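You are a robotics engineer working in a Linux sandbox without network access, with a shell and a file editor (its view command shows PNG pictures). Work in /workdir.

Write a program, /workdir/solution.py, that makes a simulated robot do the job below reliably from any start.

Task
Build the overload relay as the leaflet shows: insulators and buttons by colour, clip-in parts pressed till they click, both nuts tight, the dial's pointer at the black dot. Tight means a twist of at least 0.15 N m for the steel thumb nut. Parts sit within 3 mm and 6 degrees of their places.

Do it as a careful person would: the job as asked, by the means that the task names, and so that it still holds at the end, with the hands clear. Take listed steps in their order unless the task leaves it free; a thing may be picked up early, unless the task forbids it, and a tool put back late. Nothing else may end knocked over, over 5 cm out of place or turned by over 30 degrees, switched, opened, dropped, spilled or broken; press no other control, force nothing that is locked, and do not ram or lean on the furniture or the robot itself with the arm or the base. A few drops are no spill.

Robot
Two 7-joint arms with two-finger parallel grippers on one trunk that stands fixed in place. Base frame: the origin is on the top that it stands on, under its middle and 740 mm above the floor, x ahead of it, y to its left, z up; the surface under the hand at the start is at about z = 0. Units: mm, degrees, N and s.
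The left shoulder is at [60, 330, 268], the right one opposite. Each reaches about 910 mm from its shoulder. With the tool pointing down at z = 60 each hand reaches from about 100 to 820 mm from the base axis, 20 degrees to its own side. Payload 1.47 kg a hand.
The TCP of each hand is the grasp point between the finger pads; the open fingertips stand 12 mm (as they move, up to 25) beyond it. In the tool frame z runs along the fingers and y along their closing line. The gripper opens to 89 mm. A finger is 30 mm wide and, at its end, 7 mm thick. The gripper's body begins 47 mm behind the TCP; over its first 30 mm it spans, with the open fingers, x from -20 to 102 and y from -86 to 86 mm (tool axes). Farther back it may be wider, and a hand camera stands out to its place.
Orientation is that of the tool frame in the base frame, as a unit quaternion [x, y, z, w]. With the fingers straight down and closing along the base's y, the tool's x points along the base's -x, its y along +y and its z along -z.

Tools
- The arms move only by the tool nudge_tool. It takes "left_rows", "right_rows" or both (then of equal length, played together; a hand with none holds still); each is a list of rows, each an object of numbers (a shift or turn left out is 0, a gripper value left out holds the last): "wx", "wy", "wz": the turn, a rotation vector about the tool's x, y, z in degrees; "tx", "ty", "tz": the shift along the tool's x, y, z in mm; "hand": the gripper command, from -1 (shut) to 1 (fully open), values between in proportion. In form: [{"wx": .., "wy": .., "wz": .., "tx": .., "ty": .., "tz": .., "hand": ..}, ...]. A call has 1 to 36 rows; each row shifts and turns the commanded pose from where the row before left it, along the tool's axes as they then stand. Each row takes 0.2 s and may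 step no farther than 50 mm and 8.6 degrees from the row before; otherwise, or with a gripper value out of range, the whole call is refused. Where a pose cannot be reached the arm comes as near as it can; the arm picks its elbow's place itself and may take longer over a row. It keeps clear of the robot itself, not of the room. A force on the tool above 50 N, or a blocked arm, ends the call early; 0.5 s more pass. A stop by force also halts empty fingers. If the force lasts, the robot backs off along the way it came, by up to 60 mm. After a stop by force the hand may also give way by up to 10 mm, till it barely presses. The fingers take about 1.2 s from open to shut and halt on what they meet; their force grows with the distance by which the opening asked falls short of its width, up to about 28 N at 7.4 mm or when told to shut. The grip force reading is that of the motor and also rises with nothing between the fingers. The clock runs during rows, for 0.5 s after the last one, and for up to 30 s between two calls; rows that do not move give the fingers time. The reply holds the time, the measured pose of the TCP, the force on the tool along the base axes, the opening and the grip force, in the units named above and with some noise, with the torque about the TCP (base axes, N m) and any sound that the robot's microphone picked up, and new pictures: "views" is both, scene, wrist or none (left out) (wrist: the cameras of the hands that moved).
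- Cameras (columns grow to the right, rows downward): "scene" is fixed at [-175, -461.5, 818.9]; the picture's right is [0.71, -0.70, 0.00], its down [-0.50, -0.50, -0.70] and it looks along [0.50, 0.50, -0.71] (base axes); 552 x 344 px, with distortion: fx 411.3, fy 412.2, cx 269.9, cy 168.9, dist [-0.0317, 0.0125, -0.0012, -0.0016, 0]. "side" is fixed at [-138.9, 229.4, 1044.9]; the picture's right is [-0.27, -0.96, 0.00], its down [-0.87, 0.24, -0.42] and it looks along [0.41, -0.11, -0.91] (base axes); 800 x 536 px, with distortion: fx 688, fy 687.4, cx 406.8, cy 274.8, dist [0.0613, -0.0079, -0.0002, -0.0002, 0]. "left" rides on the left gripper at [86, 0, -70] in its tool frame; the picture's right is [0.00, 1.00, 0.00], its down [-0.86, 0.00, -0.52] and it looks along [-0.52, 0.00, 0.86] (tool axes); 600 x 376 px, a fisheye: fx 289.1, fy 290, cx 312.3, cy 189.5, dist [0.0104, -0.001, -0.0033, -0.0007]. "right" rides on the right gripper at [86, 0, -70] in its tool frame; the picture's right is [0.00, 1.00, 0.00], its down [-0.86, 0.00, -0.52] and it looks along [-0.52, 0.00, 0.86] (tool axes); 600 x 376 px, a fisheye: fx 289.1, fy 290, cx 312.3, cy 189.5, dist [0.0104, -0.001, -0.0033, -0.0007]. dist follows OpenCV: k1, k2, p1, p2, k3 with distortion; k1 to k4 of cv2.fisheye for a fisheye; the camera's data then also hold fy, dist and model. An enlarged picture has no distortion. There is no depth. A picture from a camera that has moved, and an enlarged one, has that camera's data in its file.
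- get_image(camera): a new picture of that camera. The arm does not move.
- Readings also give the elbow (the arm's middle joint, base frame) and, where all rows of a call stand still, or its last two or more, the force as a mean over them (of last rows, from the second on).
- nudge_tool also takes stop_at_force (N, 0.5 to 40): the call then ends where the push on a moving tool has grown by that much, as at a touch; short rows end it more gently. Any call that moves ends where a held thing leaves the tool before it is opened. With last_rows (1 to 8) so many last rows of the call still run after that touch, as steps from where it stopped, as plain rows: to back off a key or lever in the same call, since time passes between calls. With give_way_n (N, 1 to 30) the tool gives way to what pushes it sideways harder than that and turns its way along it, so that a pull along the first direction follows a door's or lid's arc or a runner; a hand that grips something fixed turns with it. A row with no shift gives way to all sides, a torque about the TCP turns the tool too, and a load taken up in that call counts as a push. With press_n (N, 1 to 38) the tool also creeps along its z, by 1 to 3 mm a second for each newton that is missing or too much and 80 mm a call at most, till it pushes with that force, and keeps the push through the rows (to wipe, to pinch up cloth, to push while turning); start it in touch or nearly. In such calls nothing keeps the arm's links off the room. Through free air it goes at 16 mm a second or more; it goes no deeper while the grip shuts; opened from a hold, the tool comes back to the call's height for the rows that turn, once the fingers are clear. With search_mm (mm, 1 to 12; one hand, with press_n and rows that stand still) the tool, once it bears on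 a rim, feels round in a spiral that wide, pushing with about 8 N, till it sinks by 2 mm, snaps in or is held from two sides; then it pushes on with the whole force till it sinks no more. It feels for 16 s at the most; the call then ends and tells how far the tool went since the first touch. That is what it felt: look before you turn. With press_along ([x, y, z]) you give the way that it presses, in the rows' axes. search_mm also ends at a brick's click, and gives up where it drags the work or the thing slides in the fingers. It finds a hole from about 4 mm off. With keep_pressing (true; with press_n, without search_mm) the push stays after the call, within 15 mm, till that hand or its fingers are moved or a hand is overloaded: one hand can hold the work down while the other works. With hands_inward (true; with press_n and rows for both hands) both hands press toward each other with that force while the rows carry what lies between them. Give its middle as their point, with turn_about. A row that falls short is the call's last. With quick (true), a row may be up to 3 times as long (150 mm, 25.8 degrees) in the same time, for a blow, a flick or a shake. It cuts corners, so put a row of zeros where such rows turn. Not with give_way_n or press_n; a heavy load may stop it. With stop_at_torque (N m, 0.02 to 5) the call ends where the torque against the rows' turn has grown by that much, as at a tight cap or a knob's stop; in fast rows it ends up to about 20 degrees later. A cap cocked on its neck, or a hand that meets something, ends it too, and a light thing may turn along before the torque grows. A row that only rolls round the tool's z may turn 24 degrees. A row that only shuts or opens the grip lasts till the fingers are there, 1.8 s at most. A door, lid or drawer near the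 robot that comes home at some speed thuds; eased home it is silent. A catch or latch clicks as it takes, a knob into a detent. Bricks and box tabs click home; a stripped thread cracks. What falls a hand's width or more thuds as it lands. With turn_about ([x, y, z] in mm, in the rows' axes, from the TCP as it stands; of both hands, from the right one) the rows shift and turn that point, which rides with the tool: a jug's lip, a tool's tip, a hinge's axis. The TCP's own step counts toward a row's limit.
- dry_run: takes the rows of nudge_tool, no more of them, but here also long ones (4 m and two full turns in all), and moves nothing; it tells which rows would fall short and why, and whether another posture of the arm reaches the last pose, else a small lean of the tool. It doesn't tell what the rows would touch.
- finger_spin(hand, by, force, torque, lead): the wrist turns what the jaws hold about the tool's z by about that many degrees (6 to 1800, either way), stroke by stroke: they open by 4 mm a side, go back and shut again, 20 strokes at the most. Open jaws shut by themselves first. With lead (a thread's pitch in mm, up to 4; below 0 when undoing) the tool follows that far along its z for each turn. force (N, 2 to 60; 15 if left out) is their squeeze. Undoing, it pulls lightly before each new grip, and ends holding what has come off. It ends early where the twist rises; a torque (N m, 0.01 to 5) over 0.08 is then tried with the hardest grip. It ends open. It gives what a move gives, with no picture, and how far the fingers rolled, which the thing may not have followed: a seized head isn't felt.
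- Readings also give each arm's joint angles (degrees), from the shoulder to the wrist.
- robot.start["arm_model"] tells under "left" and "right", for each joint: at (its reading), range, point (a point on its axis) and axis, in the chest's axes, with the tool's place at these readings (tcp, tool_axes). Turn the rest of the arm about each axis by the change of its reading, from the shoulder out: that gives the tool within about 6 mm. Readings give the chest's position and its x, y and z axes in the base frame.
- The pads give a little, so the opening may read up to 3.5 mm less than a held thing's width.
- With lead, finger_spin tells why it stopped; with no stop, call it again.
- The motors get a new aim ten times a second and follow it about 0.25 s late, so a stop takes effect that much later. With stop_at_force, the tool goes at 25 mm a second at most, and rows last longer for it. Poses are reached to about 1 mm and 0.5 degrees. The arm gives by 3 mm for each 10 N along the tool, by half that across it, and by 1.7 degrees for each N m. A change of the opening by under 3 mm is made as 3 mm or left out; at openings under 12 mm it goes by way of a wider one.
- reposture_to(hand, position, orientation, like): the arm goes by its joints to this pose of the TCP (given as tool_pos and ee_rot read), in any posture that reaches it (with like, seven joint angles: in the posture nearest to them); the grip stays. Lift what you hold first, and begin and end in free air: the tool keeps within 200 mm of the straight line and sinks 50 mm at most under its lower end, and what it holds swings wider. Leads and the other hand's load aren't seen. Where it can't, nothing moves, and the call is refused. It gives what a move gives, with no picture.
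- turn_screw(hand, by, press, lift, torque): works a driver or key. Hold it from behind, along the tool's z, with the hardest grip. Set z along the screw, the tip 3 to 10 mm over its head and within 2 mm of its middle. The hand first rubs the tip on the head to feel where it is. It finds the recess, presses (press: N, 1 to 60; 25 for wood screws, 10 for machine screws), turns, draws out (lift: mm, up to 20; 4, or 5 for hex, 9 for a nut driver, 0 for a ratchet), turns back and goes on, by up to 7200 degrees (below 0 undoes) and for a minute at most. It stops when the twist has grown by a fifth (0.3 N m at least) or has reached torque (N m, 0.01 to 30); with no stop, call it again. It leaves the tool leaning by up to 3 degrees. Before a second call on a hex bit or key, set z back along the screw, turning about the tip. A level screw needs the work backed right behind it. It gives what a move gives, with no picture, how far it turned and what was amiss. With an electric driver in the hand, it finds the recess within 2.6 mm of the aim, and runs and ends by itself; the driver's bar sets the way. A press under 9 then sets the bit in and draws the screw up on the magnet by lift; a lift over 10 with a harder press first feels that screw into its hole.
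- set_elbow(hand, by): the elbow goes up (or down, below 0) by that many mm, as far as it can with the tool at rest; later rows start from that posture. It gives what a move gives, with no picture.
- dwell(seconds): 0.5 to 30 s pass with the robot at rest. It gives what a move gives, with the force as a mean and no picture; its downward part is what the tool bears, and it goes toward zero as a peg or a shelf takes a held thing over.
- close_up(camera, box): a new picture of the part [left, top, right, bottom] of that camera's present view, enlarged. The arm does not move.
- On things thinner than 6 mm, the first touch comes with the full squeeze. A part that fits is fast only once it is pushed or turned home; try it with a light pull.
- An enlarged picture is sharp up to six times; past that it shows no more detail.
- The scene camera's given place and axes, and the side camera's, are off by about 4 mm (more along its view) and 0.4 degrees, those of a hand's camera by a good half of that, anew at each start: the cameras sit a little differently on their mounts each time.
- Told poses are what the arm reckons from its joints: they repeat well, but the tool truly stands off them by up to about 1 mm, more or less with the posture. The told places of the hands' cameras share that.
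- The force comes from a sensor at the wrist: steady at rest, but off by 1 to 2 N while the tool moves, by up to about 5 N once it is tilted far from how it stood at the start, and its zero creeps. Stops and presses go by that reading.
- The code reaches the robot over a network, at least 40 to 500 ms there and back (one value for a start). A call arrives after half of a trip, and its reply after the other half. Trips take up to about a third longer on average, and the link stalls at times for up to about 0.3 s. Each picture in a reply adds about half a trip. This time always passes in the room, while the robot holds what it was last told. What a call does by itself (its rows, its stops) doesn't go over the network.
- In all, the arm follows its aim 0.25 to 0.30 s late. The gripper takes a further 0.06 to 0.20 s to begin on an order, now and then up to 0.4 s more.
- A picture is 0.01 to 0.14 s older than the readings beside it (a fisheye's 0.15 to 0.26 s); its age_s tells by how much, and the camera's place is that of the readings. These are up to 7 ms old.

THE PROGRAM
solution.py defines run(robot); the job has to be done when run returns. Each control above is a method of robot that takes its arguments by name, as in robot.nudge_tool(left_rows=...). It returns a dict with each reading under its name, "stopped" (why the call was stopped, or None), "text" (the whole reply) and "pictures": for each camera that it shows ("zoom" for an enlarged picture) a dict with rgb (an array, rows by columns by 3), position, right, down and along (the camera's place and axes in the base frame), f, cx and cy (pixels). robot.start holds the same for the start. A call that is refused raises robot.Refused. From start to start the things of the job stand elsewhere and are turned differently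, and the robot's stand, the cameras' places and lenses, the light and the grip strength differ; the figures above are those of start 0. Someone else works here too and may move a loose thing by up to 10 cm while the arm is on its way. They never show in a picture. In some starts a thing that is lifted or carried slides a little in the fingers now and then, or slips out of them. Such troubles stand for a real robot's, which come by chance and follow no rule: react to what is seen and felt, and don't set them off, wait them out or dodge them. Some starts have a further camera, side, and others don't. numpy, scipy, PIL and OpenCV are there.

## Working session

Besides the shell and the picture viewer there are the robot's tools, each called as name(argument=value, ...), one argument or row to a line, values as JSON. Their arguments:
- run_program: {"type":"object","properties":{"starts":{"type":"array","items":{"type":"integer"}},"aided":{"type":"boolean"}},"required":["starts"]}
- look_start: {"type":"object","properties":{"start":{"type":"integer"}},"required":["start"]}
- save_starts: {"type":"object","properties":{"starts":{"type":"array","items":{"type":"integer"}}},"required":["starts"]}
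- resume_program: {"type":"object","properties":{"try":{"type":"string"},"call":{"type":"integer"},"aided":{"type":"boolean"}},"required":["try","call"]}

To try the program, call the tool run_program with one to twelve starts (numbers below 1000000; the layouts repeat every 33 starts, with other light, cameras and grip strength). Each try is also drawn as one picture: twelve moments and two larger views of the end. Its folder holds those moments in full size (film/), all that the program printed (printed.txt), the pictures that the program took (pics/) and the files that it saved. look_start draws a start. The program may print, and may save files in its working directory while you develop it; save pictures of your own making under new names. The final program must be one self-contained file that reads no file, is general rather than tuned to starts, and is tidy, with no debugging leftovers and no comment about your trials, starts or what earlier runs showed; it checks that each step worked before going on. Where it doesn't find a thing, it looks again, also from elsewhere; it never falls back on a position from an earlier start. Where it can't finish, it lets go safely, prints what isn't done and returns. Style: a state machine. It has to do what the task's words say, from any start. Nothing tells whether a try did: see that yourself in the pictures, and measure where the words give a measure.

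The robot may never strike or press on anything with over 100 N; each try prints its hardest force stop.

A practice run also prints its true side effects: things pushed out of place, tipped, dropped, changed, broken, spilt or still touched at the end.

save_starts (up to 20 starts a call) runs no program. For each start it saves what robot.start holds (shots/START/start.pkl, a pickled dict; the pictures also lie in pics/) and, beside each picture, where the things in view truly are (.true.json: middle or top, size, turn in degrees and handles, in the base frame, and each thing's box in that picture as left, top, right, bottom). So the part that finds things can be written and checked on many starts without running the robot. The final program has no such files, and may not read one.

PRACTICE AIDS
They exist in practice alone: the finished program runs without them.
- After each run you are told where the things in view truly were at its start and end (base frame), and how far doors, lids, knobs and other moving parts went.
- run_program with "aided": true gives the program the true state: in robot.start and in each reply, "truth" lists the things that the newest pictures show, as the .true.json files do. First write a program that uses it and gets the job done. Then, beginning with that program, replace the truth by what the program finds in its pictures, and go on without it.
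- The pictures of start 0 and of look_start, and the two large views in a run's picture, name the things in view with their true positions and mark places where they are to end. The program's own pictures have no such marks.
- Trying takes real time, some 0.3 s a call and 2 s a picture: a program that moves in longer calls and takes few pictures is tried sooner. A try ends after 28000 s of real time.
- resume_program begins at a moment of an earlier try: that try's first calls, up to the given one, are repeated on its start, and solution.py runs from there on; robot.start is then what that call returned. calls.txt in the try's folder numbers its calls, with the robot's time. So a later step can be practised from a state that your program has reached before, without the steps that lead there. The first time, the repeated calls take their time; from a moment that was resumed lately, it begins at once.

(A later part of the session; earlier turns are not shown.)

```bash
cd /workdir && cat src/sa_scout.py src/sb_carry.py
```

```text
# ---------------------------------------------------------------------------------------
# Looking round
# ---------------------------------------------------------------------------------------

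HIGH = 385.0
LEAFLET_ROOM = Shape([box(800, 330, 0, 280, at=(0, 275), edges="")])


class Scout:
    def __init__(self, rig):
        self.rig, self.world = rig, rig.world

    def rise(self):
        lifts = {hand: max(HIGH - self.rig.tool(hand)[2, 3], 0) for hand in HANDS}
        self.rig.call("nudge_tool", **{f"{hand}_rows": [row_of(shift(*self.rig.tool(hand)[2, :3] * lift / 6))] * 6
                                       for hand, lift in lifts.items()})

    def find_bench(self):
        """Finds the fixture in the wide pictures of both hands."""
        guess = shift(300, 0, -5) @ turn(z=-90)
        sightings = []
        for hand in HANDS:
            view = self.rig.snap(hand)
            _, pose = spot_fixture(view, guess, 480, 5.0, np.arange(-66, 67, 6))
            sightings.append(spot_fixture(view, pose, 300, 3.0, np.arange(-8, 9)))
        score, pose = max(sightings, key=lambda sighting: sighting[0])
        print("bench", [s[0] for s in sightings], pose[:3, 3].round(1), heading(pose[:, 0]).round(1))  #D
        if score < 0.65:
            raise Trouble("the fixture is not in sight")
        self.set_bench(pose)

    def set_bench(self, bench):
        self.world.bench = bench
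        self.world.stands = [(FIXTURE, bench), (PIN_STAND, bench @ PIN_STAND_AT), (BARRIER_STAND, bench @ BARRIER_STAND_AT)]

    def look_at(self, hands, target, distance, slants, sight=24.0, away=None, points=None, but=None):
        """Brings a camera to look at a point, as near the first slant as it can; tells which."""
        poses = looking_poses(target, distance, slants, sight)
        costs = np.repeat(np.abs(np.array(slants) - slants[0]) / 15, len(poses) // len(slants))
        if away is not None:
            costs = costs + 4 * (1 - unit(np.cross(poses[:, :3, 1], Z)) @ away)
        planners = {hand: self.rig.planner(hand, but=but) for hand in hands}
        return self.rig.look_from(planners, poses, costs, [target + 80 * Z] if points is None else points, self.rig.travel)

    def find_leaflet(self):
        bench = self.world.bench
        self.world.leaflet = [(LEAFLET_ROOM, bench)]
        self.rig.make_room(bench[:3, 3])
        target = apply(bench, (0, 215, 90))
        hand = self.look_at(HANDS, target, 480, (25, 15, 35), 12.0, bench[:3, 1])
        foot, score = find_leaflet([self.rig.snap(hand)], bench)
        print("leaflet", hand, score, (inverse(bench) @ foot)[:2, 3], heading((inverse(bench) @ foot)[:, 0]))  #D
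        if score < 0.3:
            raise Trouble("the leaflet is not in sight")
        self.world.leaflet = [(LEAFLET, foot @ face) for face in LEAFLET_FACES]
        self.rig.make_room(bench[:3, 3])
        return hand

    def calibrate(self, hand):
        bench = self.world.bench
        target = apply(bench, (0, 0, 20))
        views, poses = [], []
        for slant, bearing in ((28, 0), (5, 90), (45, 90), (28, 180)):
            self.look_at([hand], target, 250, (slant, slant + 8, slant - 8), 22.0, (bench @ turn(z=bearing))[:3, 0])
            view = self.rig.snap(hand, target, 250)
            pose, share = locate_fixture(view, bench)
            print("  calib view", share, (inverse(bench) @ pose)[:3, 3].round(1), self.rig.posture(hand).round())  #D
            if share > 0.5:
                views.append(view)
                poses.append(pose)
        if len(views) < 3:
            raise Trouble("the fixture is not plain to see")
        self.rig.whites[hand] = white_of(views, poses)
        self.rig.mounts[hand], bench = calibrate(views, poses)
        print("calib", hand, self.rig.mounts[hand].round(2), bench[:3, 3].round(2), turn_of(bench).round(2))  #D
        self.set_bench(bench)

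    def expect_stocked_parts(self):
        bench = self.world.bench
        self.world.things = ([Thing(KINDS["barrier"], bench @ BARRIER_STAND_AT @ shift(u, 0, 8)) for u in (-22, 22)]
                             + [Thing(KINDS["copper pin"], bench @ PIN_STAND_AT @ shift(u, 20, 8)) for u in (-44, 0, 44)])

    def survey(self, is_done):
        """Looks the table over, where most is still unseen first, and then again from aside."""
        grid = np.mgrid[TABLE_LOW[0] + 15:TABLE_HIGH[0]:25, TABLE_LOW[1] + 15:TABLE_HIGH[1] - 30:25, 16:17].reshape(3, -1).T
        points = apply(self.world.bench, grid)
        likely = 1 / (1 + (grid[:, 0] / 480) ** 8 + (grid[:, 1] / 290) ** 8)
        likely[behind_bodies(apply(self.world.bench, 1e4 * Z), points, self.world.leaflet)] = 0
        tiles = np.linalg.norm(grid[::3, None] - grid, axis=2) < 190
        for slants, least in (((0, 12, 24, 36), 6), ((30, 42, 18), 3)):
            unseen = likely.copy()
            while not is_done() and (tiles @ unseen).max() > least:
                best = np.argmax(tiles @ unseen)
                tile, target = tiles[best], points[::3][best]
                try:
                    hand = self.look_at(HANDS, target, 420, slants, 20.0, points=points[tile & (unseen > 0)])
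                    view = self.scan(hand, target, 410)
                    hidden = view.hidden(points, self.world.bodies())
                    unseen[view.inside(view.project(points), 15) & ~hidden] = 0
                except OutOfReach:
                    pass
                unseen[tile] *= 0.4

    def look_again(self, place, is_done):
        """Looks round a place where something has changed, from above and then from aside."""
        target = np.array([*place[:2], self.world.bench[2, 3] + 15])
        points = target + [(x, y, 0) for x in range(-90, 91, 45) for y in range(-90, 91, 45)]
        self.rig.make_room(target)
        for slants in ((0, 12, 24, 36), (36, 24, 48)):
            with contextlib.suppress(OutOfReach):
                self.scan(self.look_at(HANDS, target, 360, slants, 20.0, points=points), target, 380)
            if is_done():
                return

    def scan(self, hand, target, width):
        """Brings the world up to date with what a hand's camera shows round a point."""
        view = self.rig.snap(hand, target, width)
        for thing in self.world.loose():
            blockers = in_front(view, self.world.bodies(thing), thing.centre, thing.shape.reach)
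            if view.inside(view.project(thing.centre)) and colour_fit(view, thing.shape, thing.pose, blockers)[1] > 0.8:
                if thing.merit < GOOD_MERIT or examine(view, self.world, thing.kind, thing.pose, thing).merit < FAIR_MERIT:
                    print("forget", thing.name, thing.centre.round(), thing.merit)  #D
                    self.world.things.remove(thing)
        for patch in Search(view, self.world).patches():
            closer = Search(self.rig.snap(hand, patch.spot, max(1.3 * patch.extent + 30, 130)), self.world)
            for thing in filter(None, map(closer.explain, closer.patches())):
                print("found", thing.name, thing.centre.round(1), round(thing.merit, 2))  #D
                self.world.things.append(thing)
        return view


# ---------------------------------------------------------------------------------------
# Picking parts up, passing them from hand to hand and putting them down
# ---------------------------------------------------------------------------------------

BACKS = (0, 8, 20, 40, 70)
SLIDES = [shift(x, 0, z) @ turn(y=angle) for x, z, angle in itertools.product((0, -4, 4), (0, -4, 4, 8), (0, -12, 12))]


def tools_for(kind, hold, pose, from_above=False):
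    """The different tool poses that take a part by a hold."""
    poses = [pose @ symmetry for symmetry in kind.symmetries]
    tools = np.reshape([part @ hold.tool @ roll for part in poses for roll in TWO_WAYS
                        if not from_above or part[2, :3] @ hold.pointing < -0.82], (-1, 4, 4))
    return tools[np.unique(np.round(tools.reshape(-1, 16) + 1e-4, 2), axis=0, return_index=True)[1]]


def backed_off(tool, way):
    """A tool comes and goes along its axis, or straight down and up if it hardly leans."""
    return shift(z=way) @ tool if tool[2, 2] < -0.95 else tool @ shift(z=-way)


def tracks_of(tools, backs=BACKS):
    return np.array([[backed_off(tool, way) for way in backs] for tool in tools])


def tilts(tools):
    return np.degrees(np.arccos(np.clip(-tools[:, 2, 2], -1, 1)))


class Carrier:
    def __init__(self, rig):
        self.rig, self.world = rig, rig.world
        self.hand = self.thing = self.hold = self.grasp = None
        self.failed_picks = {hand: [] for hand in HANDS}

    @property
    def in_hand(self):
        """The held part's pose in the tool frame."""
        return self.rig.loads[self.hand][1]

    @property
    def held(self):
        return self.rig.tool(self.hand) @ self.in_hand

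    def plan_pick(self, thing):
        best = (np.inf,)
        for hold, room in itertools.product(thing.kind.holds, (7, 3.5, 2)):
            least = hold.cost + 6 / room
            tools = tools_for(thing.kind, hold, thing.pose, from_above=True)
            for hand in HANDS if len(tools) and least < best[0] else ():
                opening = min(hold.width + 2 * room, WIDEST)
                failures = [sum(max(apart(tool, failed)) < 10 for failed in self.failed_picks[hand]) for tool in tools]
                costs = least + tilts(tools) / 20 + 5 * np.array(failures)
                found = self.rig.planner(hand, opening, but=thing).approach(tracks_of(tools), costs)
                if found and found[1] < best[0]:
                    best = found[1], hand, hold, tools[found[0]], opening, found[2]
        if len(best) == 1:
            raise OutOfReach(f"no hand can take the {thing.name}")
        return best[1:]

    def pick(self, thing):
        self.rig.make_room(thing.centre)
        hand, hold, tool, opening, posture = self.plan_pick(thing)
        print("pick", thing.name, hand, hold.width, hold.cost, opening, posture.round())  #D
        grasp = inverse(thing.pose) @ tool
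        self.failed_picks[hand].append(tool)
        self.rig.travel(hand, posture, opening)
        for back in (thing.shape.reach + 5, 0):
            view = self.rig.snap(hand, thing.centre, 2.2 * thing.shape.reach + 20)
            seen = examine(view, self.world, thing.kind, thing.pose, thing)
            print("  seen", np.round(examine.debug, 2), np.round(apart(seen.pose, thing.pose), 2))  #D
            if seen.merit < FAIR_MERIT:
                raise Trouble(f"the {thing.name} is not where it was")
            thing.pose = seen.pose
            self.rig.feel_way(hand, backed_off(thing.pose @ grasp, back))
        self.close_on(hand, thing, hold, thing.pose, grasp)
        self.failed_picks[hand].pop()
        self.world.things.remove(thing)
        self.rig.glide(hand, backed_off(self.rig.tool(hand), BACKS[-1]), 12)
        self.measure()

    def plan_setting_down(self):
        """A roomy place nearby where the part can rest as it did; gives the tool's pose and the posture over it."""
        rig, thing, bench = self.rig, self.thing, self.world.bench
        spots = apply(bench, np.mgrid[-440:441:20, -240:141:20, 0:1].reshape(3, -1).T)
        keep_off = (self.world.bodies(), thing.shape.reach), (self.world.leaflet, 60), (self.world.robot_posts, 110)
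        room = np.min([shape.distance(apply(inverse(pose), spots)) - least for bodies, least in keep_off for shape, pose in bodies]
                      + [np.linalg.norm((spots - arm.shoulder)[:, :2], axis=1) - 240 for arm in rig.arms.values()], 0)
        costs = np.linalg.norm(spots - rig.tool(self.hand)[:3, 3], axis=1) / 150 - np.minimum(room, 45) / 10
        planner = rig.planner(self.hand, min(self.hold.width + 10, WIDEST))
        attitudes = [attitude @ symmetry for attitude in sum(thing.kind.attitudes, []) for symmetry in thing.kind.symmetries]
        attitude = min(attitudes, key=lambda attitude: (attitude @ self.grasp)[2, 2])
        resting = shift(*-apply(attitude, thing.shape.centre)[:2], -thing.shape.lowest(attitude)) @ attitude
        for spot in spots[room > 8][np.argsort(costs[room > 8])][:40]:
            tools = shift(*spot) @ np.array(spun(resting, 360, 30)) @ inverse(self.in_hand)
            found = planner.approach([[shift(z=rise) @ tool for rise in (2, 30, 70)] for tool in tools], np.zeros(len(tools)))
            if found:
                return tools[found[0]], found[2]
        raise OutOfReach(f"there is no room to set the {thing.name} down")

    def set_down(self):
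        rig, hand, thing = self.rig, self.hand, self.thing
        tool, posture = self.plan_setting_down()
        resting = tool @ self.in_hand
        rig.travel(hand, posture)
        self.measure()
        rig.glide(hand, shift(z=45) @ resting @ inverse(self.in_hand))
        rig.touch(hand, shift(z=-6) @ resting @ inverse(self.in_hand), 3.0)
        height = (rig.tool(hand) @ self.in_hand - resting)[2, 3]
        print("  set down", resting[:3, 3].round(), height)  #D
        if height > 5:
            raise Trouble(f"something is in the way of the {thing.name}")
        thing.pose = shift(z=-height) @ rig.tool(hand) @ self.in_hand
        self.let_go(5)
        self.world.things.append(thing)
        rig.glide(hand, shift(z=BACKS[-1]) @ rig.tool(hand), 12)

    def meetings(self, grasp):
        """Costs and poses of the giving tool at which both tools lean alike, straight out from their shoulders."""
        centre = apply(self.in_hand, self.thing.shape.centre)
        for place in itertools.product((160, 210, 260, 310), (-100, -50, 0, 50, 100), (90, 130, 180, 240)):
            outward = unit([(place - self.rig.arms[hand].shoulder) * (1, 1, 0) for hand in (self.hand, other_hand(self.hand))])
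            lean = min((1 - grasp[2, 2]) / (1 - outward[0] @ outward[1]), 1)
            tool = shift(*place)
            tool[:3, :3] = Rotation.align_vectors(lean ** 0.5 * outward - (1 - lean) ** 0.5 * Z, [Z, grasp[:3, 2]])[0].as_matrix()
            over_fixture = np.linalg.norm((tool - self.world.bench)[:2, 3]) < 110
            yield place[2] / 80 + abs(place[1]) / 200 + 2 * over_fixture, tool @ shift(*-centre)

    def plan_passing(self):
        giver, taker = self.hand, other_hand(self.hand)
        own = hand_balls(self.hold.width + 6)
        options = [(cost + hold.cost - 2 * grasp[2, 0], tool, hold, grasp)
                   for hold in self.thing.kind.holds if hold.is_for_fitting for grasp in tools_for(self.thing.kind, hold, self.in_hand)
                   if ball_gap(own, carry_balls(grasp[None], hand_balls(hold.width + 12))[0]) > 1
                   for cost, tool in self.meetings(grasp)]
        planner = self.rig.planner(giver, load=self.rig.loads[giver])
        for _, tool, hold, grasp in sorted(options, key=lambda option: option[0])[:400]:
            if self.world.clearance(carry_balls(np.array([tool, tool @ grasp]), own)).min() > TRAVEL_MARGIN + 6:
                giving = planner.approach(tracks_of([tool], (50, 25, 0)), [0], TRAVEL_MARGIN + 5)
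                if giving and giving[1] < 2.5:
                    taking = self.rig.planner(taker, hold.width + 12, beside=[giving[2]]).approach(tracks_of([tool @ grasp]), [0])
                    if taking and taking[1] < 2.5:
                        return giving[2], taking[2], hold, inverse(self.in_hand) @ grasp
        raise OutOfReach(f"the {self.thing.name} can't be passed to the other hand")

    def pass_over(self):
        giver, taker, shape, width = self.hand, other_hand(self.hand), self.thing.shape, self.hold.width
        giving, taking, hold, grasp = self.plan_passing()
        self.rig.travel(giver, giving)
        self.measure()
        print("pass", giving.round(), taking.round(), self.rig.tool(giver)[:3, 3].round())  #D
        self.rig.swing_open(taker, taking, hold.width + 12)
        pose = self.held
        for back in (25, 0):
            view = self.rig.snap(taker, apply(pose, shape.centre), 2 * shape.reach + 24)
            before = pose  #D
            guesses = [pose @ shift(*offset) for offset in itertools.product((0, -2.5, 2.5), repeat=3)]
            pose, share = best_fit([view], shape, guesses, np.diag([2, 2, 2, 1, 1, 1]))
            print("  offered", best_fit.count, round(share, 2), (inverse(before) @ pose)[:3, 3].round(2), turn_of(inverse(before) @ pose).round(1))  #D
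            if share < FAIR_MERIT:
                raise Trouble(f"the {self.thing.name} is not where it is held out")
            self.rig.feel_way(taker, pose @ grasp @ shift(z=-back))
        self.close_on(taker, self.thing, hold, pose, grasp)
        print("  forces", self.rig.force(giver), self.rig.force(taker))  #D
        self.rig.grip(giver, width + 8)
        self.rig.loads[giver] = None
        self.rig.glide(giver, self.rig.tool(giver) @ shift(z=-50), 10)
        self.measure()

    def close_on(self, hand, thing, hold, pose, grasp):
        in_hand, opening = inverse(self.rig.tool(hand)) @ pose, self.rig.gap(hand)
        self.rig.grip(hand, 0)
        print("  gap", self.rig.gap(hand), hold.width)  #D
        if not max(hold.width - 3.6, 0.4 * hold.width) < self.rig.gap(hand) < hold.width + 1.5:
            self.rig.grip(hand, opening)
            raise Trouble(f"the fingers did not close on the {thing.name}")
        self.hand, self.thing, self.hold, self.grasp = hand, thing, hold, grasp
        self.rig.loads[hand] = thing.shape, in_hand

    def is_holding(self):
        return self.hand is not None and self.rig.gap(self.hand) > 0.4 * self.hold.width

    def confirm_hold(self):
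        if not self.is_holding():
            raise Trouble(f"the {self.thing.name} slipped from the fingers")

    def measure(self, views=None):
        """Looks how the part lies between the fingers, in which it may have slid."""
        self.confirm_hold()
        shape = self.thing.shape
        views = views or [self.rig.snap(self.hand, apply(self.held, shape.centre), 2 * shape.reach + 20)]
        tool, pivot = self.rig.tool(self.hand), shift(z=fingertip(self.hold.width) - 5)
        spread = np.kron(np.eye(2), self.in_hand[:3, :3].T) @ np.diag([2.5, 1.5, 2.5 if len(views) > 1 else 1, 0.2, 5, 0.3])
        squaring = turn(*np.degrees(np.cross((self.in_hand @ self.grasp)[:3, 1], Y)))
        guesses = [tool @ pivot @ slide @ squaring @ inverse(pivot) @ self.in_hand for slide in SLIDES]
        pose, share = best_fit(views, shape, guesses, spread, self.world.bodies())
        print("  in hand", len(views), best_fit.count, [round(float(agreement([v], shape, pose, self.world.bodies())), 2) for v in views], (apply(inverse(tool) @ pose, shape.centre) - apply(self.in_hand, shape.centre)).round(2), turn_of(inverse(tool) @ pose @ inverse(self.in_hand)).round(1))  #D
        if share < FAIR_MERIT:
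            raise Trouble(f"the {self.thing.name} does not lie in the fingers as it should")
        self.rig.loads[self.hand] = shape, inverse(tool) @ pose

    def let_go(self, room):
        self.rig.grip(self.hand, min(self.hold.width + 2 * room, WIDEST))
        self.rig.loads[self.hand] = self.hand = None
```

```bash
cd /workdir && cat src/sc_fit.py src/sd_main.py; cat mk.sh dev/e6.py
```

```text
# ---------------------------------------------------------------------------------------
# Fitting parts
# ---------------------------------------------------------------------------------------

HOVER, AIMING_HEIGHT = 100.0, 48.0
THREAD_START, PITCH, NUT_ROOM = 6.2, 1.0, 2.3
SNUG, TIGHTENINGS = 0.1, (0.3, 0.3, 0.24, 0.24, 0.19, 0.19)


class Fitter:
    """Fits the part that the carrier holds. seat: where it belongs, as that hand's camera sees it."""

    def __init__(self, rig, carrier, job):
        self.rig, self.carrier, self.world, self.job, self.hand = rig, carrier, rig.world, job, carrier.hand
        self.name, self.shape = job.kind.name, job.kind.shape
        rig.make_room(apply(self.world.bench, job.seat[:3, 3]))
        self.place, self.hover, self.room = self.plan()
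        self.seat = self.world.bench @ self.place
        self.relay = Shape(HOUSING + [solid.shifted(done.seat[:3, 3]) for done in JOBS[:JOBS.index(job)]
                                      if done.fastening == "clip" for solid in done.kind.shape.solids])
        self.cameras = [self.hand]
        self.is_engaged = self.is_fastened = False

    def plan(self):
        """Which way round the part goes in, the posture over it, and how far each finger may open there."""
        job, carrier = self.job, self.carrier
        places = np.array([job.seat @ symmetry for symmetry in job.kind.symmetries])
        tools = self.world.bench @ places @ inverse(carrier.in_hand)
        upright = tilts(tools) < (4 if job.fastening == "screw" else 30)
        tracks = [[shift(z=rise) @ tool for rise in np.linspace(0, HOVER - job.seat[2, 3], 7)] for tool in tools[upright]]
        for room, margin in ((5, 0.3), (3, 0.3), (2, 0.3), (2, -3)) if tracks else ():
            planner = self.rig.planner(self.hand, carrier.hold.width + 2 * room)
            found = planner.approach(tracks, np.zeros(len(tracks)), margin)
            if found:
                return places[upright][found[0]], found[2], room
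        raise OutOfReach(f"the {self.name} can't be brought to its seat as it is held")

    def over_seat(self, height):
        return shift(z=height) @ self.seat @ inverse(self.carrier.in_hand)

    def height(self):
        return (self.carrier.held - self.seat)[2, 3]
#D
    def report(self, tag):  #D
        p = inverse(self.seat) @ self.rig.tool(self.hand) @ (shift(0, 0, self.ih[2, 3]) @ POINTING_DOWN if self.job.fastening == "screw" else self.ih)  #D
        print("   ", tag, p[:3, 3].round(1), turn_of(p).round(1), self.rig.force(self.hand).round(), round(self.rig.twist(self.hand), 3), "gap", self.rig.gap(self.hand), (self.rig.reading["stopped"] or "")[:70], self.rig.reading.get("heard", ""))  #D

    def bring(self):
        """Brings the part over its seat and measures both there, with both cameras."""
        rig, carrier = self.rig, self.carrier
        rig.travel(self.hand, self.hover)
        carrier.measure()
        with contextlib.suppress(OutOfReach):
            self.post_watcher()
        rig.glide(self.hand, self.over_seat(self.aiming_height()), 10)
        bench, views = self.both_views(carrier.held)
        carrier.measure(views)
        self.seat = bench @ self.place
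        self.ih = carrier.in_hand  #D

    def aiming_height(self):
        return max(self.job.entry + 9, AIMING_HEIGHT - self.place[2, 3])

    def post_watcher(self):
        """Brings the other hand's camera to where it sees the held part, across the sight of the first."""
        rig, watcher = self.rig, other_hand(self.hand)
        tool = self.over_seat(self.aiming_height())
        held = tool @ self.carrier.in_hand
        target = apply(held, (0, 0, 5))
        poses = looking_poses(target, 300, (55, 65, 45), 30.0)
        eyes = poses[:, :3, :3] @ LENS + poses[:, :3, 3]
        hand = [(hand_shape(rig.gap(self.hand)), tool)]
        hidden = np.array([behind_bodies(eye, apply(held, self.shape.point[::4]), hand).mean() for eye in eyes])
        crossing = 1 - (unit(eyes - target) @ unit(apply(tool, LENS) - target)) ** 2
        costs = np.repeat([0, 0.3, 0.6], len(poses) // 3) - 6 * np.minimum(4 * (1 - hidden), 1) * np.minimum(crossing / 0.7, 1)
        costs += 1.5 * (poses[:, :3, 1] @ tool[:3, 1]) ** 2
        postures, _ = rig.arms[self.hand].solve(np.array([rig.tool(self.hand), self.over_seat(0)]), [rig.posture(self.hand)] * 2)
        planner = rig.planner(watcher, WIDEST, beside=list(postures))
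        points = target + list(itertools.product((-5, 5), repeat=3))
        self.cameras.append(rig.look_from({watcher: planner}, poses, costs, points, rig.swing_open))

    def sight_relay(self, hand, part):
        """Where a hand's camera puts the relay, which has a little play in the fixture."""
        bench = self.world.bench
        view = self.rig.snap(hand, apply(bench, (0, 0, 30)), 200)
        blockers = in_sight(view, self.world.bodies()[1:] + [(self.shape, part)])
        pose, share = fit_pose([view], FIXTURE, bench, level_spread(bench, 2, 2, 0.3, 0.5), (3, 2, 1.3, 0.9), blockers)
        pose = pose if share > 0.35 else bench
        clipped = [job.kind.shape for job in JOBS if job.fastening == "clip"]
        blockers = [body for body in blockers if body[0] not in clipped] + [(self.shape, part)]
        relay, share2 = fit_pose([view], self.relay, pose, level_spread(pose, 1, 0.1, 0.05, 0.5), (1.5, 1, 0.7, 0.5), blockers)
        print("  fixture", hand, round(share, 2), (inverse(bench) @ pose)[:3, 3].round(2), round(share2, 2), (inverse(pose) @ relay)[:3, 3].round(2), turn_of(inverse(bench) @ relay).round(2))  #D
        return relay if share2 > 0.35 else pose

    def both_views(self, part):
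        """Where the working hand's camera puts the relay, and both cameras' pictures of the part, made to agree on that."""
        relays = {hand: self.sight_relay(hand, part) for hand in self.cameras}
        views = [self.rig.snap(hand, apply(part, self.shape.centre), 2 * self.shape.reach + 20) for hand in self.cameras]
        for hand, view in zip(self.cameras, views):
            view.camera = relays[self.hand] @ inverse(relays[hand]) @ view.camera
        return relays[self.hand], views

    def bear_down(self, force, **options):
        self.rig.play(self.hand, [{}] * 8, press_n=force, press_along=(-self.rig.tool(self.hand)[2, :3]).tolist(), **options)
        self.report("press %d %s" % (force, list(options)[0][:4]))  #D

    def press(self, force):
        """Pushes straight down, giving way sideways, till the tool sinks no more or something clicks."""
        for _ in range(4):
            before = self.rig.tool(self.hand)
            self.bear_down(force, give_way_n=2)
            if self.rig.has_clicked or (before - self.rig.tool(self.hand))[2, 3] < 2:
                return

    def insert(self):
        """Lowers the part into its guides, as far as it goes without force."""
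        rig, job = self.rig, self.job
        entered = {"lay": 2.0, "clip": 3.5, "screw": THREAD_START + 2.0}[job.fastening]
        rig.has_clicked = False
        rig.feel_way(self.hand, self.over_seat(job.entry + 3))
        self.report("corrected")  #D
        rig.touch(self.hand, self.over_seat(-4))
        self.report("touch")  #D
        self.carrier.confirm_hold()
        self.press(5)
        if self.height() > max(job.entry - 3, entered):
            self.bear_down(8, search_mm=3)
            self.press(5)
        for force in (10, 17):
            if entered < self.height() < job.entry - 3:
                self.press(force)
        if self.height() > entered and not rig.has_clicked:
            raise Trouble(f"the {self.name} does not go in")
        self.is_engaged = True

    def fasten(self):
        {"lay": self.lay, "clip": self.clip, "screw": self.screw}[self.job.fastening]()

    def lay(self):
        self.is_fastened = True
        self.release()

    def click_home(self, forces):
        for force in forces:
            if not self.rig.has_clicked:
                self.press(force)
        self.is_fastened = self.rig.has_clicked

    def clip(self):
        """Presses till it clicks: in the grip, and then from above if the part would slide through the fingers."""
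        self.click_home((10, 17, 22) if self.job.push else (10, 17, 24, 31, 38, 38))
        self.release()
        if self.job.push and not self.is_fastened:
            self.push_from_above()

    def push_from_above(self):
        rig, (gap, top) = self.rig, self.job.push
        above = rig.tool(self.hand)
        tool = shift(*apply(self.seat, (0, 0, top)) - apply(above, (0, 0, fingertip(gap)))) @ above
        rig.grip(self.hand, gap)
        rig.feel_way(self.hand, shift(z=10) @ tool)
        rig.touch(self.hand, shift(z=-3) @ tool)
        self.click_home((17, 24, 31, 38, 38))
        rig.grip(self.hand, gap + 12)
        rig.glide(self.hand, above, 48)

    def free_rolls(self):
        """The least and the most that the tool can be rolled from where it stands."""
        rig, arm = self.rig, self.rig.arms[self.hand]
        rolls = np.arange(-240, 241, 6)
        postures = rig.posture(self.hand) + np.outer(rolls * arm.axes[6, 2], np.eye(7)[6])
        planner = rig.planner(self.hand, 12, beside=[rig.posture(other_hand(self.hand))])
        barred = (planner.clearance(postures, 0) < -1) | (postures[:, 6] < arm.low[6] + 15) | (postures[:, 6] > arm.high[6] - 15)
        return max(rolls[barred & (rolls < 0)], default=-246) + 6, min(rolls[barred & (rolls > 0)], default=246) - 6

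    def stroke(self, begin, wrist, rows, torque):
        """Takes a new grip on the nut and turns it; tells whether the twist rose to a torque.

        The fingers open only just clear of the nut, for the stems and the label stand close.
        """
        rig, hand = self.rig, self.hand
        back = (wrist - rig.posture(hand)[6]) * rig.arms[hand].axes[6, 2]
        rig.play(hand, [grip_row(self.carrier.hold.width + 2 * NUT_ROOM)] + [{"wz": float(back / 11)}] * 11)
        rig.glide(hand, begin)
        rig.grip(hand, 0)
        self.carrier.confirm_hold()
        stopped = rig.play(hand, rows, stop_at_torque=torque)
        self.report("stroke %.2f" % torque)  #D
        return "torque" in (stopped or "")

    def screw(self):
        """Runs the nut down stroke by stroke, then tightens it as hard as the grip allows."""
        rig, hand, tool, height = self.rig, self.hand, self.rig.tool(self.hand), self.height()
        least, most = self.free_rolls()
        first = max(least, min(most, 96) - 192)
        sweep = max(min(most - first, 192) // 12, 4) * 12
        print("  rolls", least, most, first, sweep)  #D
        wrist = rig.posture(hand)[6] + first * rig.arms[hand].axes[6, 2]
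        start = shift(*self.seat[:2, 3], tool[2, 3]) @ turn(z=heading(-tool[:, 0])) @ POINTING_DOWN @ turn(z=first)
        for turns in np.arange(0.3, 1.7 * THREAD_START / PITCH, sweep / 360):
            begin = shift(z=-min(turns * PITCH, height - 0.9)) @ start
            if self.stroke(begin, wrist, [{"wz": 12.0}] * (sweep // 12), SNUG):
                break
        self.is_fastened = any(self.stroke(begin, wrist, [{"wz": min(sweep / 36, 3.0)}] * 36, torque) for torque in TIGHTENINGS)
        self.room = NUT_ROOM
        self.release()

    def release(self):
        self.carrier.let_go(self.room)
        self.rig.glide(self.hand, shift(z=HOVER - self.place[2, 3]) @ self.rig.tool(self.hand), 48)

    def inspect(self):
        """How the part lies off its seat; None if it is not to be seen there."""
        relay, views = self.both_views(self.seat)
        self.seat = relay @ self.place
        guesses = [self.seat @ shift(*offset) for offset in itertools.product((0, -4, 4), (0, -4, 4), (0, 4, 8, 14, 21))]
        pose, share = best_fit(views, self.shape, guesses, level_spread(self.seat, 1.5, 3, 3, 3), self.world.bodies())
        print("  seated", best_fit.count, round(share, 2), (inverse(self.seat) @ pose)[:3, 3].round(2), turn_of(inverse(self.seat) @ pose).round(1))  #D
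        return inverse(self.seat) @ pose if share > FAIR_MERIT else None

    def retake(self, height):
        """Grips the part again where it stands in its guides."""
        carrier, pose = self.carrier, shift(z=height) @ self.seat
        self.rig.swing_open(self.hand, self.hover, carrier.hold.width + 2 * self.room)
        self.rig.feel_way(self.hand, pose @ carrier.grasp)
        carrier.close_on(self.hand, carrier.thing, carrier.hold, pose, carrier.grasp)
        self.press(5)


# ---------------------------------------------------------------------------------------
# The state machine
# ---------------------------------------------------------------------------------------

MOST_SETBACKS = 10


class State(enum.Enum):
    LOOK_ROUND, CHOOSE, SEARCH, PICK, REGRIP, AIM, INSERT, FASTEN, CHECK, RECOVER, FINISH, DONE = range(12)


class Builder:
    """Each state is a method that does its step and gives the next state; any trouble leads to RECOVER."""

    def __init__(self, robot):
        self.rig = Rig(robot)
        self.world, self.scout, self.carrier = self.rig.world, Scout(self.rig), Carrier(self.rig)
        self.jobs = list(JOBS)
        self.thing = self.fitter = self.last_place = None
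        self.is_oriented, self.setbacks = False, 0

    def run(self, state=State.LOOK_ROUND):
        while state is not State.DONE:
            try:
                state = getattr(self, state.name.lower())()
            except Trouble as trouble:
                print(f"{state.name}: {trouble}")
                print("   text:", self.rig.reading["stopped"], self.rig.reading.get("heard"))  #D
                self.setbacks += 1
                state = State.RECOVER if self.setbacks <= MOST_SETBACKS else State.FINISH

    def candidates(self):
        return self.world.loose(self.jobs[0].kind)

    def is_all_found(self):
        return all(sum(thing.merit > GOOD_MERIT for thing in self.world.loose(kind)) >= sum(job.kind is kind for job in self.jobs)
                   for kind in KINDS.values())

    def look_round(self):
        self.scout.rise()
        self.scout.find_bench()
        hand = self.scout.find_leaflet()
        self.scout.calibrate(hand)
        self.scout.calibrate(other_hand(hand))
        self.scout.expect_stocked_parts()
        self.is_oriented = True
        self.scout.survey(self.is_all_found)
        return State.CHOOSE

    def choose(self):
        if not self.jobs:
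            return State.FINISH
        checkpoint(self.rig, len(JOBS) - len(self.jobs))  #D
        if not self.candidates():
            return State.SEARCH
        self.thing = max(self.candidates(), key=lambda thing: thing.merit)
        return State.PICK

    def search(self):
        if self.last_place is not None:
            self.scout.look_again(self.last_place, self.candidates)
        self.last_place = None
        self.scout.survey(self.candidates)
        if not self.candidates():
            self.setbacks += 3
            raise Trouble(f"no {self.jobs[0].kind.name} is to be seen")
        return State.CHOOSE

    def pick(self):
        self.fitter, self.last_place = None, self.thing.centre
        self.carrier.pick(self.thing)
        return State.REGRIP

    def regrip(self):
        """Changes the hold on the part, by way of the other hand or the table, till it serves to fit it."""
        with contextlib.suppress(OutOfReach):
            if self.carrier.hold.is_for_fitting:
                self.fitter = Fitter(self.rig, self.carrier, self.jobs[0])
                return State.AIM
            if self.carrier.hold.pointing @ Z > -0.5:
                self.carrier.pass_over()
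                return State.REGRIP
        self.setbacks += 1
        if self.setbacks > MOST_SETBACKS:
            return State.FINISH
        self.carrier.set_down()
        return State.PICK

    def aim(self):
        self.fitter.bring()
        return State.INSERT

    def insert(self):
        self.fitter.insert()
        return State.FASTEN

    def fasten(self):
        self.fitter.fasten()
        return State.CHECK

    def check(self):
        """A part that is home ends its job; one that stands in its guides is fastened again; any other is fetched anew."""
        fitter, job = self.fitter, self.jobs[0]
        offset = fitter.inspect()
        if offset is not None:
            distance, angle = apart(offset, np.eye(4))
            if fitter.is_fastened and distance < 2.5 and angle < 5:
                self.world.things.append(Thing(job.kind, self.world.bench @ fitter.place, is_fitted=True))
                self.jobs.pop(0)
                self.fitter, self.last_place, self.setbacks = None, None, 0
                return State.CHOOSE
            if job.fastening != "lay" and np.hypot(*offset[:2, 3]) < 2.5 and angle < 5 and self.setbacks < MOST_SETBACKS:
                self.setbacks += 3
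                fitter.retake(offset[2, 3])
                return State.FASTEN
            self.world.things.append(Thing(job.kind, fitter.seat @ offset))
        self.fitter, self.last_place = None, fitter.seat[:3, 3]
        raise Trouble(f"the {job.kind.name} does not sit in its place")

    def recover(self):
        """Finds out whether the part is still held, and gets the hands into free air."""
        carrier = self.carrier
        self.rig.pause(1.5)
        if not self.is_oriented:
            return State.LOOK_ROUND
        if self.fitter and self.fitter.is_engaged and carrier.hand:
            self.fitter.release()
        if carrier.hand is not None and not carrier.is_holding():
            self.last_place = carrier.held[:3, 3]
            carrier.let_go(0)
        for hand in sorted(HANDS, key=lambda hand: hand == carrier.hand):
            self.rig.withdraw(hand)
        if carrier.is_holding():
            return State.REGRIP
        if self.fitter and self.fitter.is_engaged:
            return State.CHECK
        if self.thing in self.world.things:
            self.world.things.remove(self.thing)
        return State.SEARCH

    def finish(self):
        """Puts down what is held, clears the hands and tells what is not done."""
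        with contextlib.suppress(Trouble):
            if self.carrier.is_holding():
                self.carrier.set_down()
        for hand in HANDS:
            with contextlib.suppress(Trouble):
                self.rig.travel(hand, self.rig.rests[hand])
        print("Not done: " + ", ".join(job.kind.name for job in self.jobs) if self.jobs else "The relay is built.")
        return State.DONE


def run(robot):
    Builder(robot).run()
#!/bin/sh
# dev build: sh mk.sh [extra files]
cat src/s*.py "$@" dev/harness.py > solution.py && python -m py_compile solution.py


def run(robot):
    B = Builder(robot)
    if not _STATE: return B.run()
    first = restore(B.rig, B.scout)
    B.jobs = B.jobs[first:]; B.is_oriented = True
    if _STATE.get("count"):
        choose = B.choose
        B.choose = lambda: State.DONE if len(JOBS) - len(B.jobs) >= first + _STATE["count"] else choose()
    B.run(State.CHOOSE)
```

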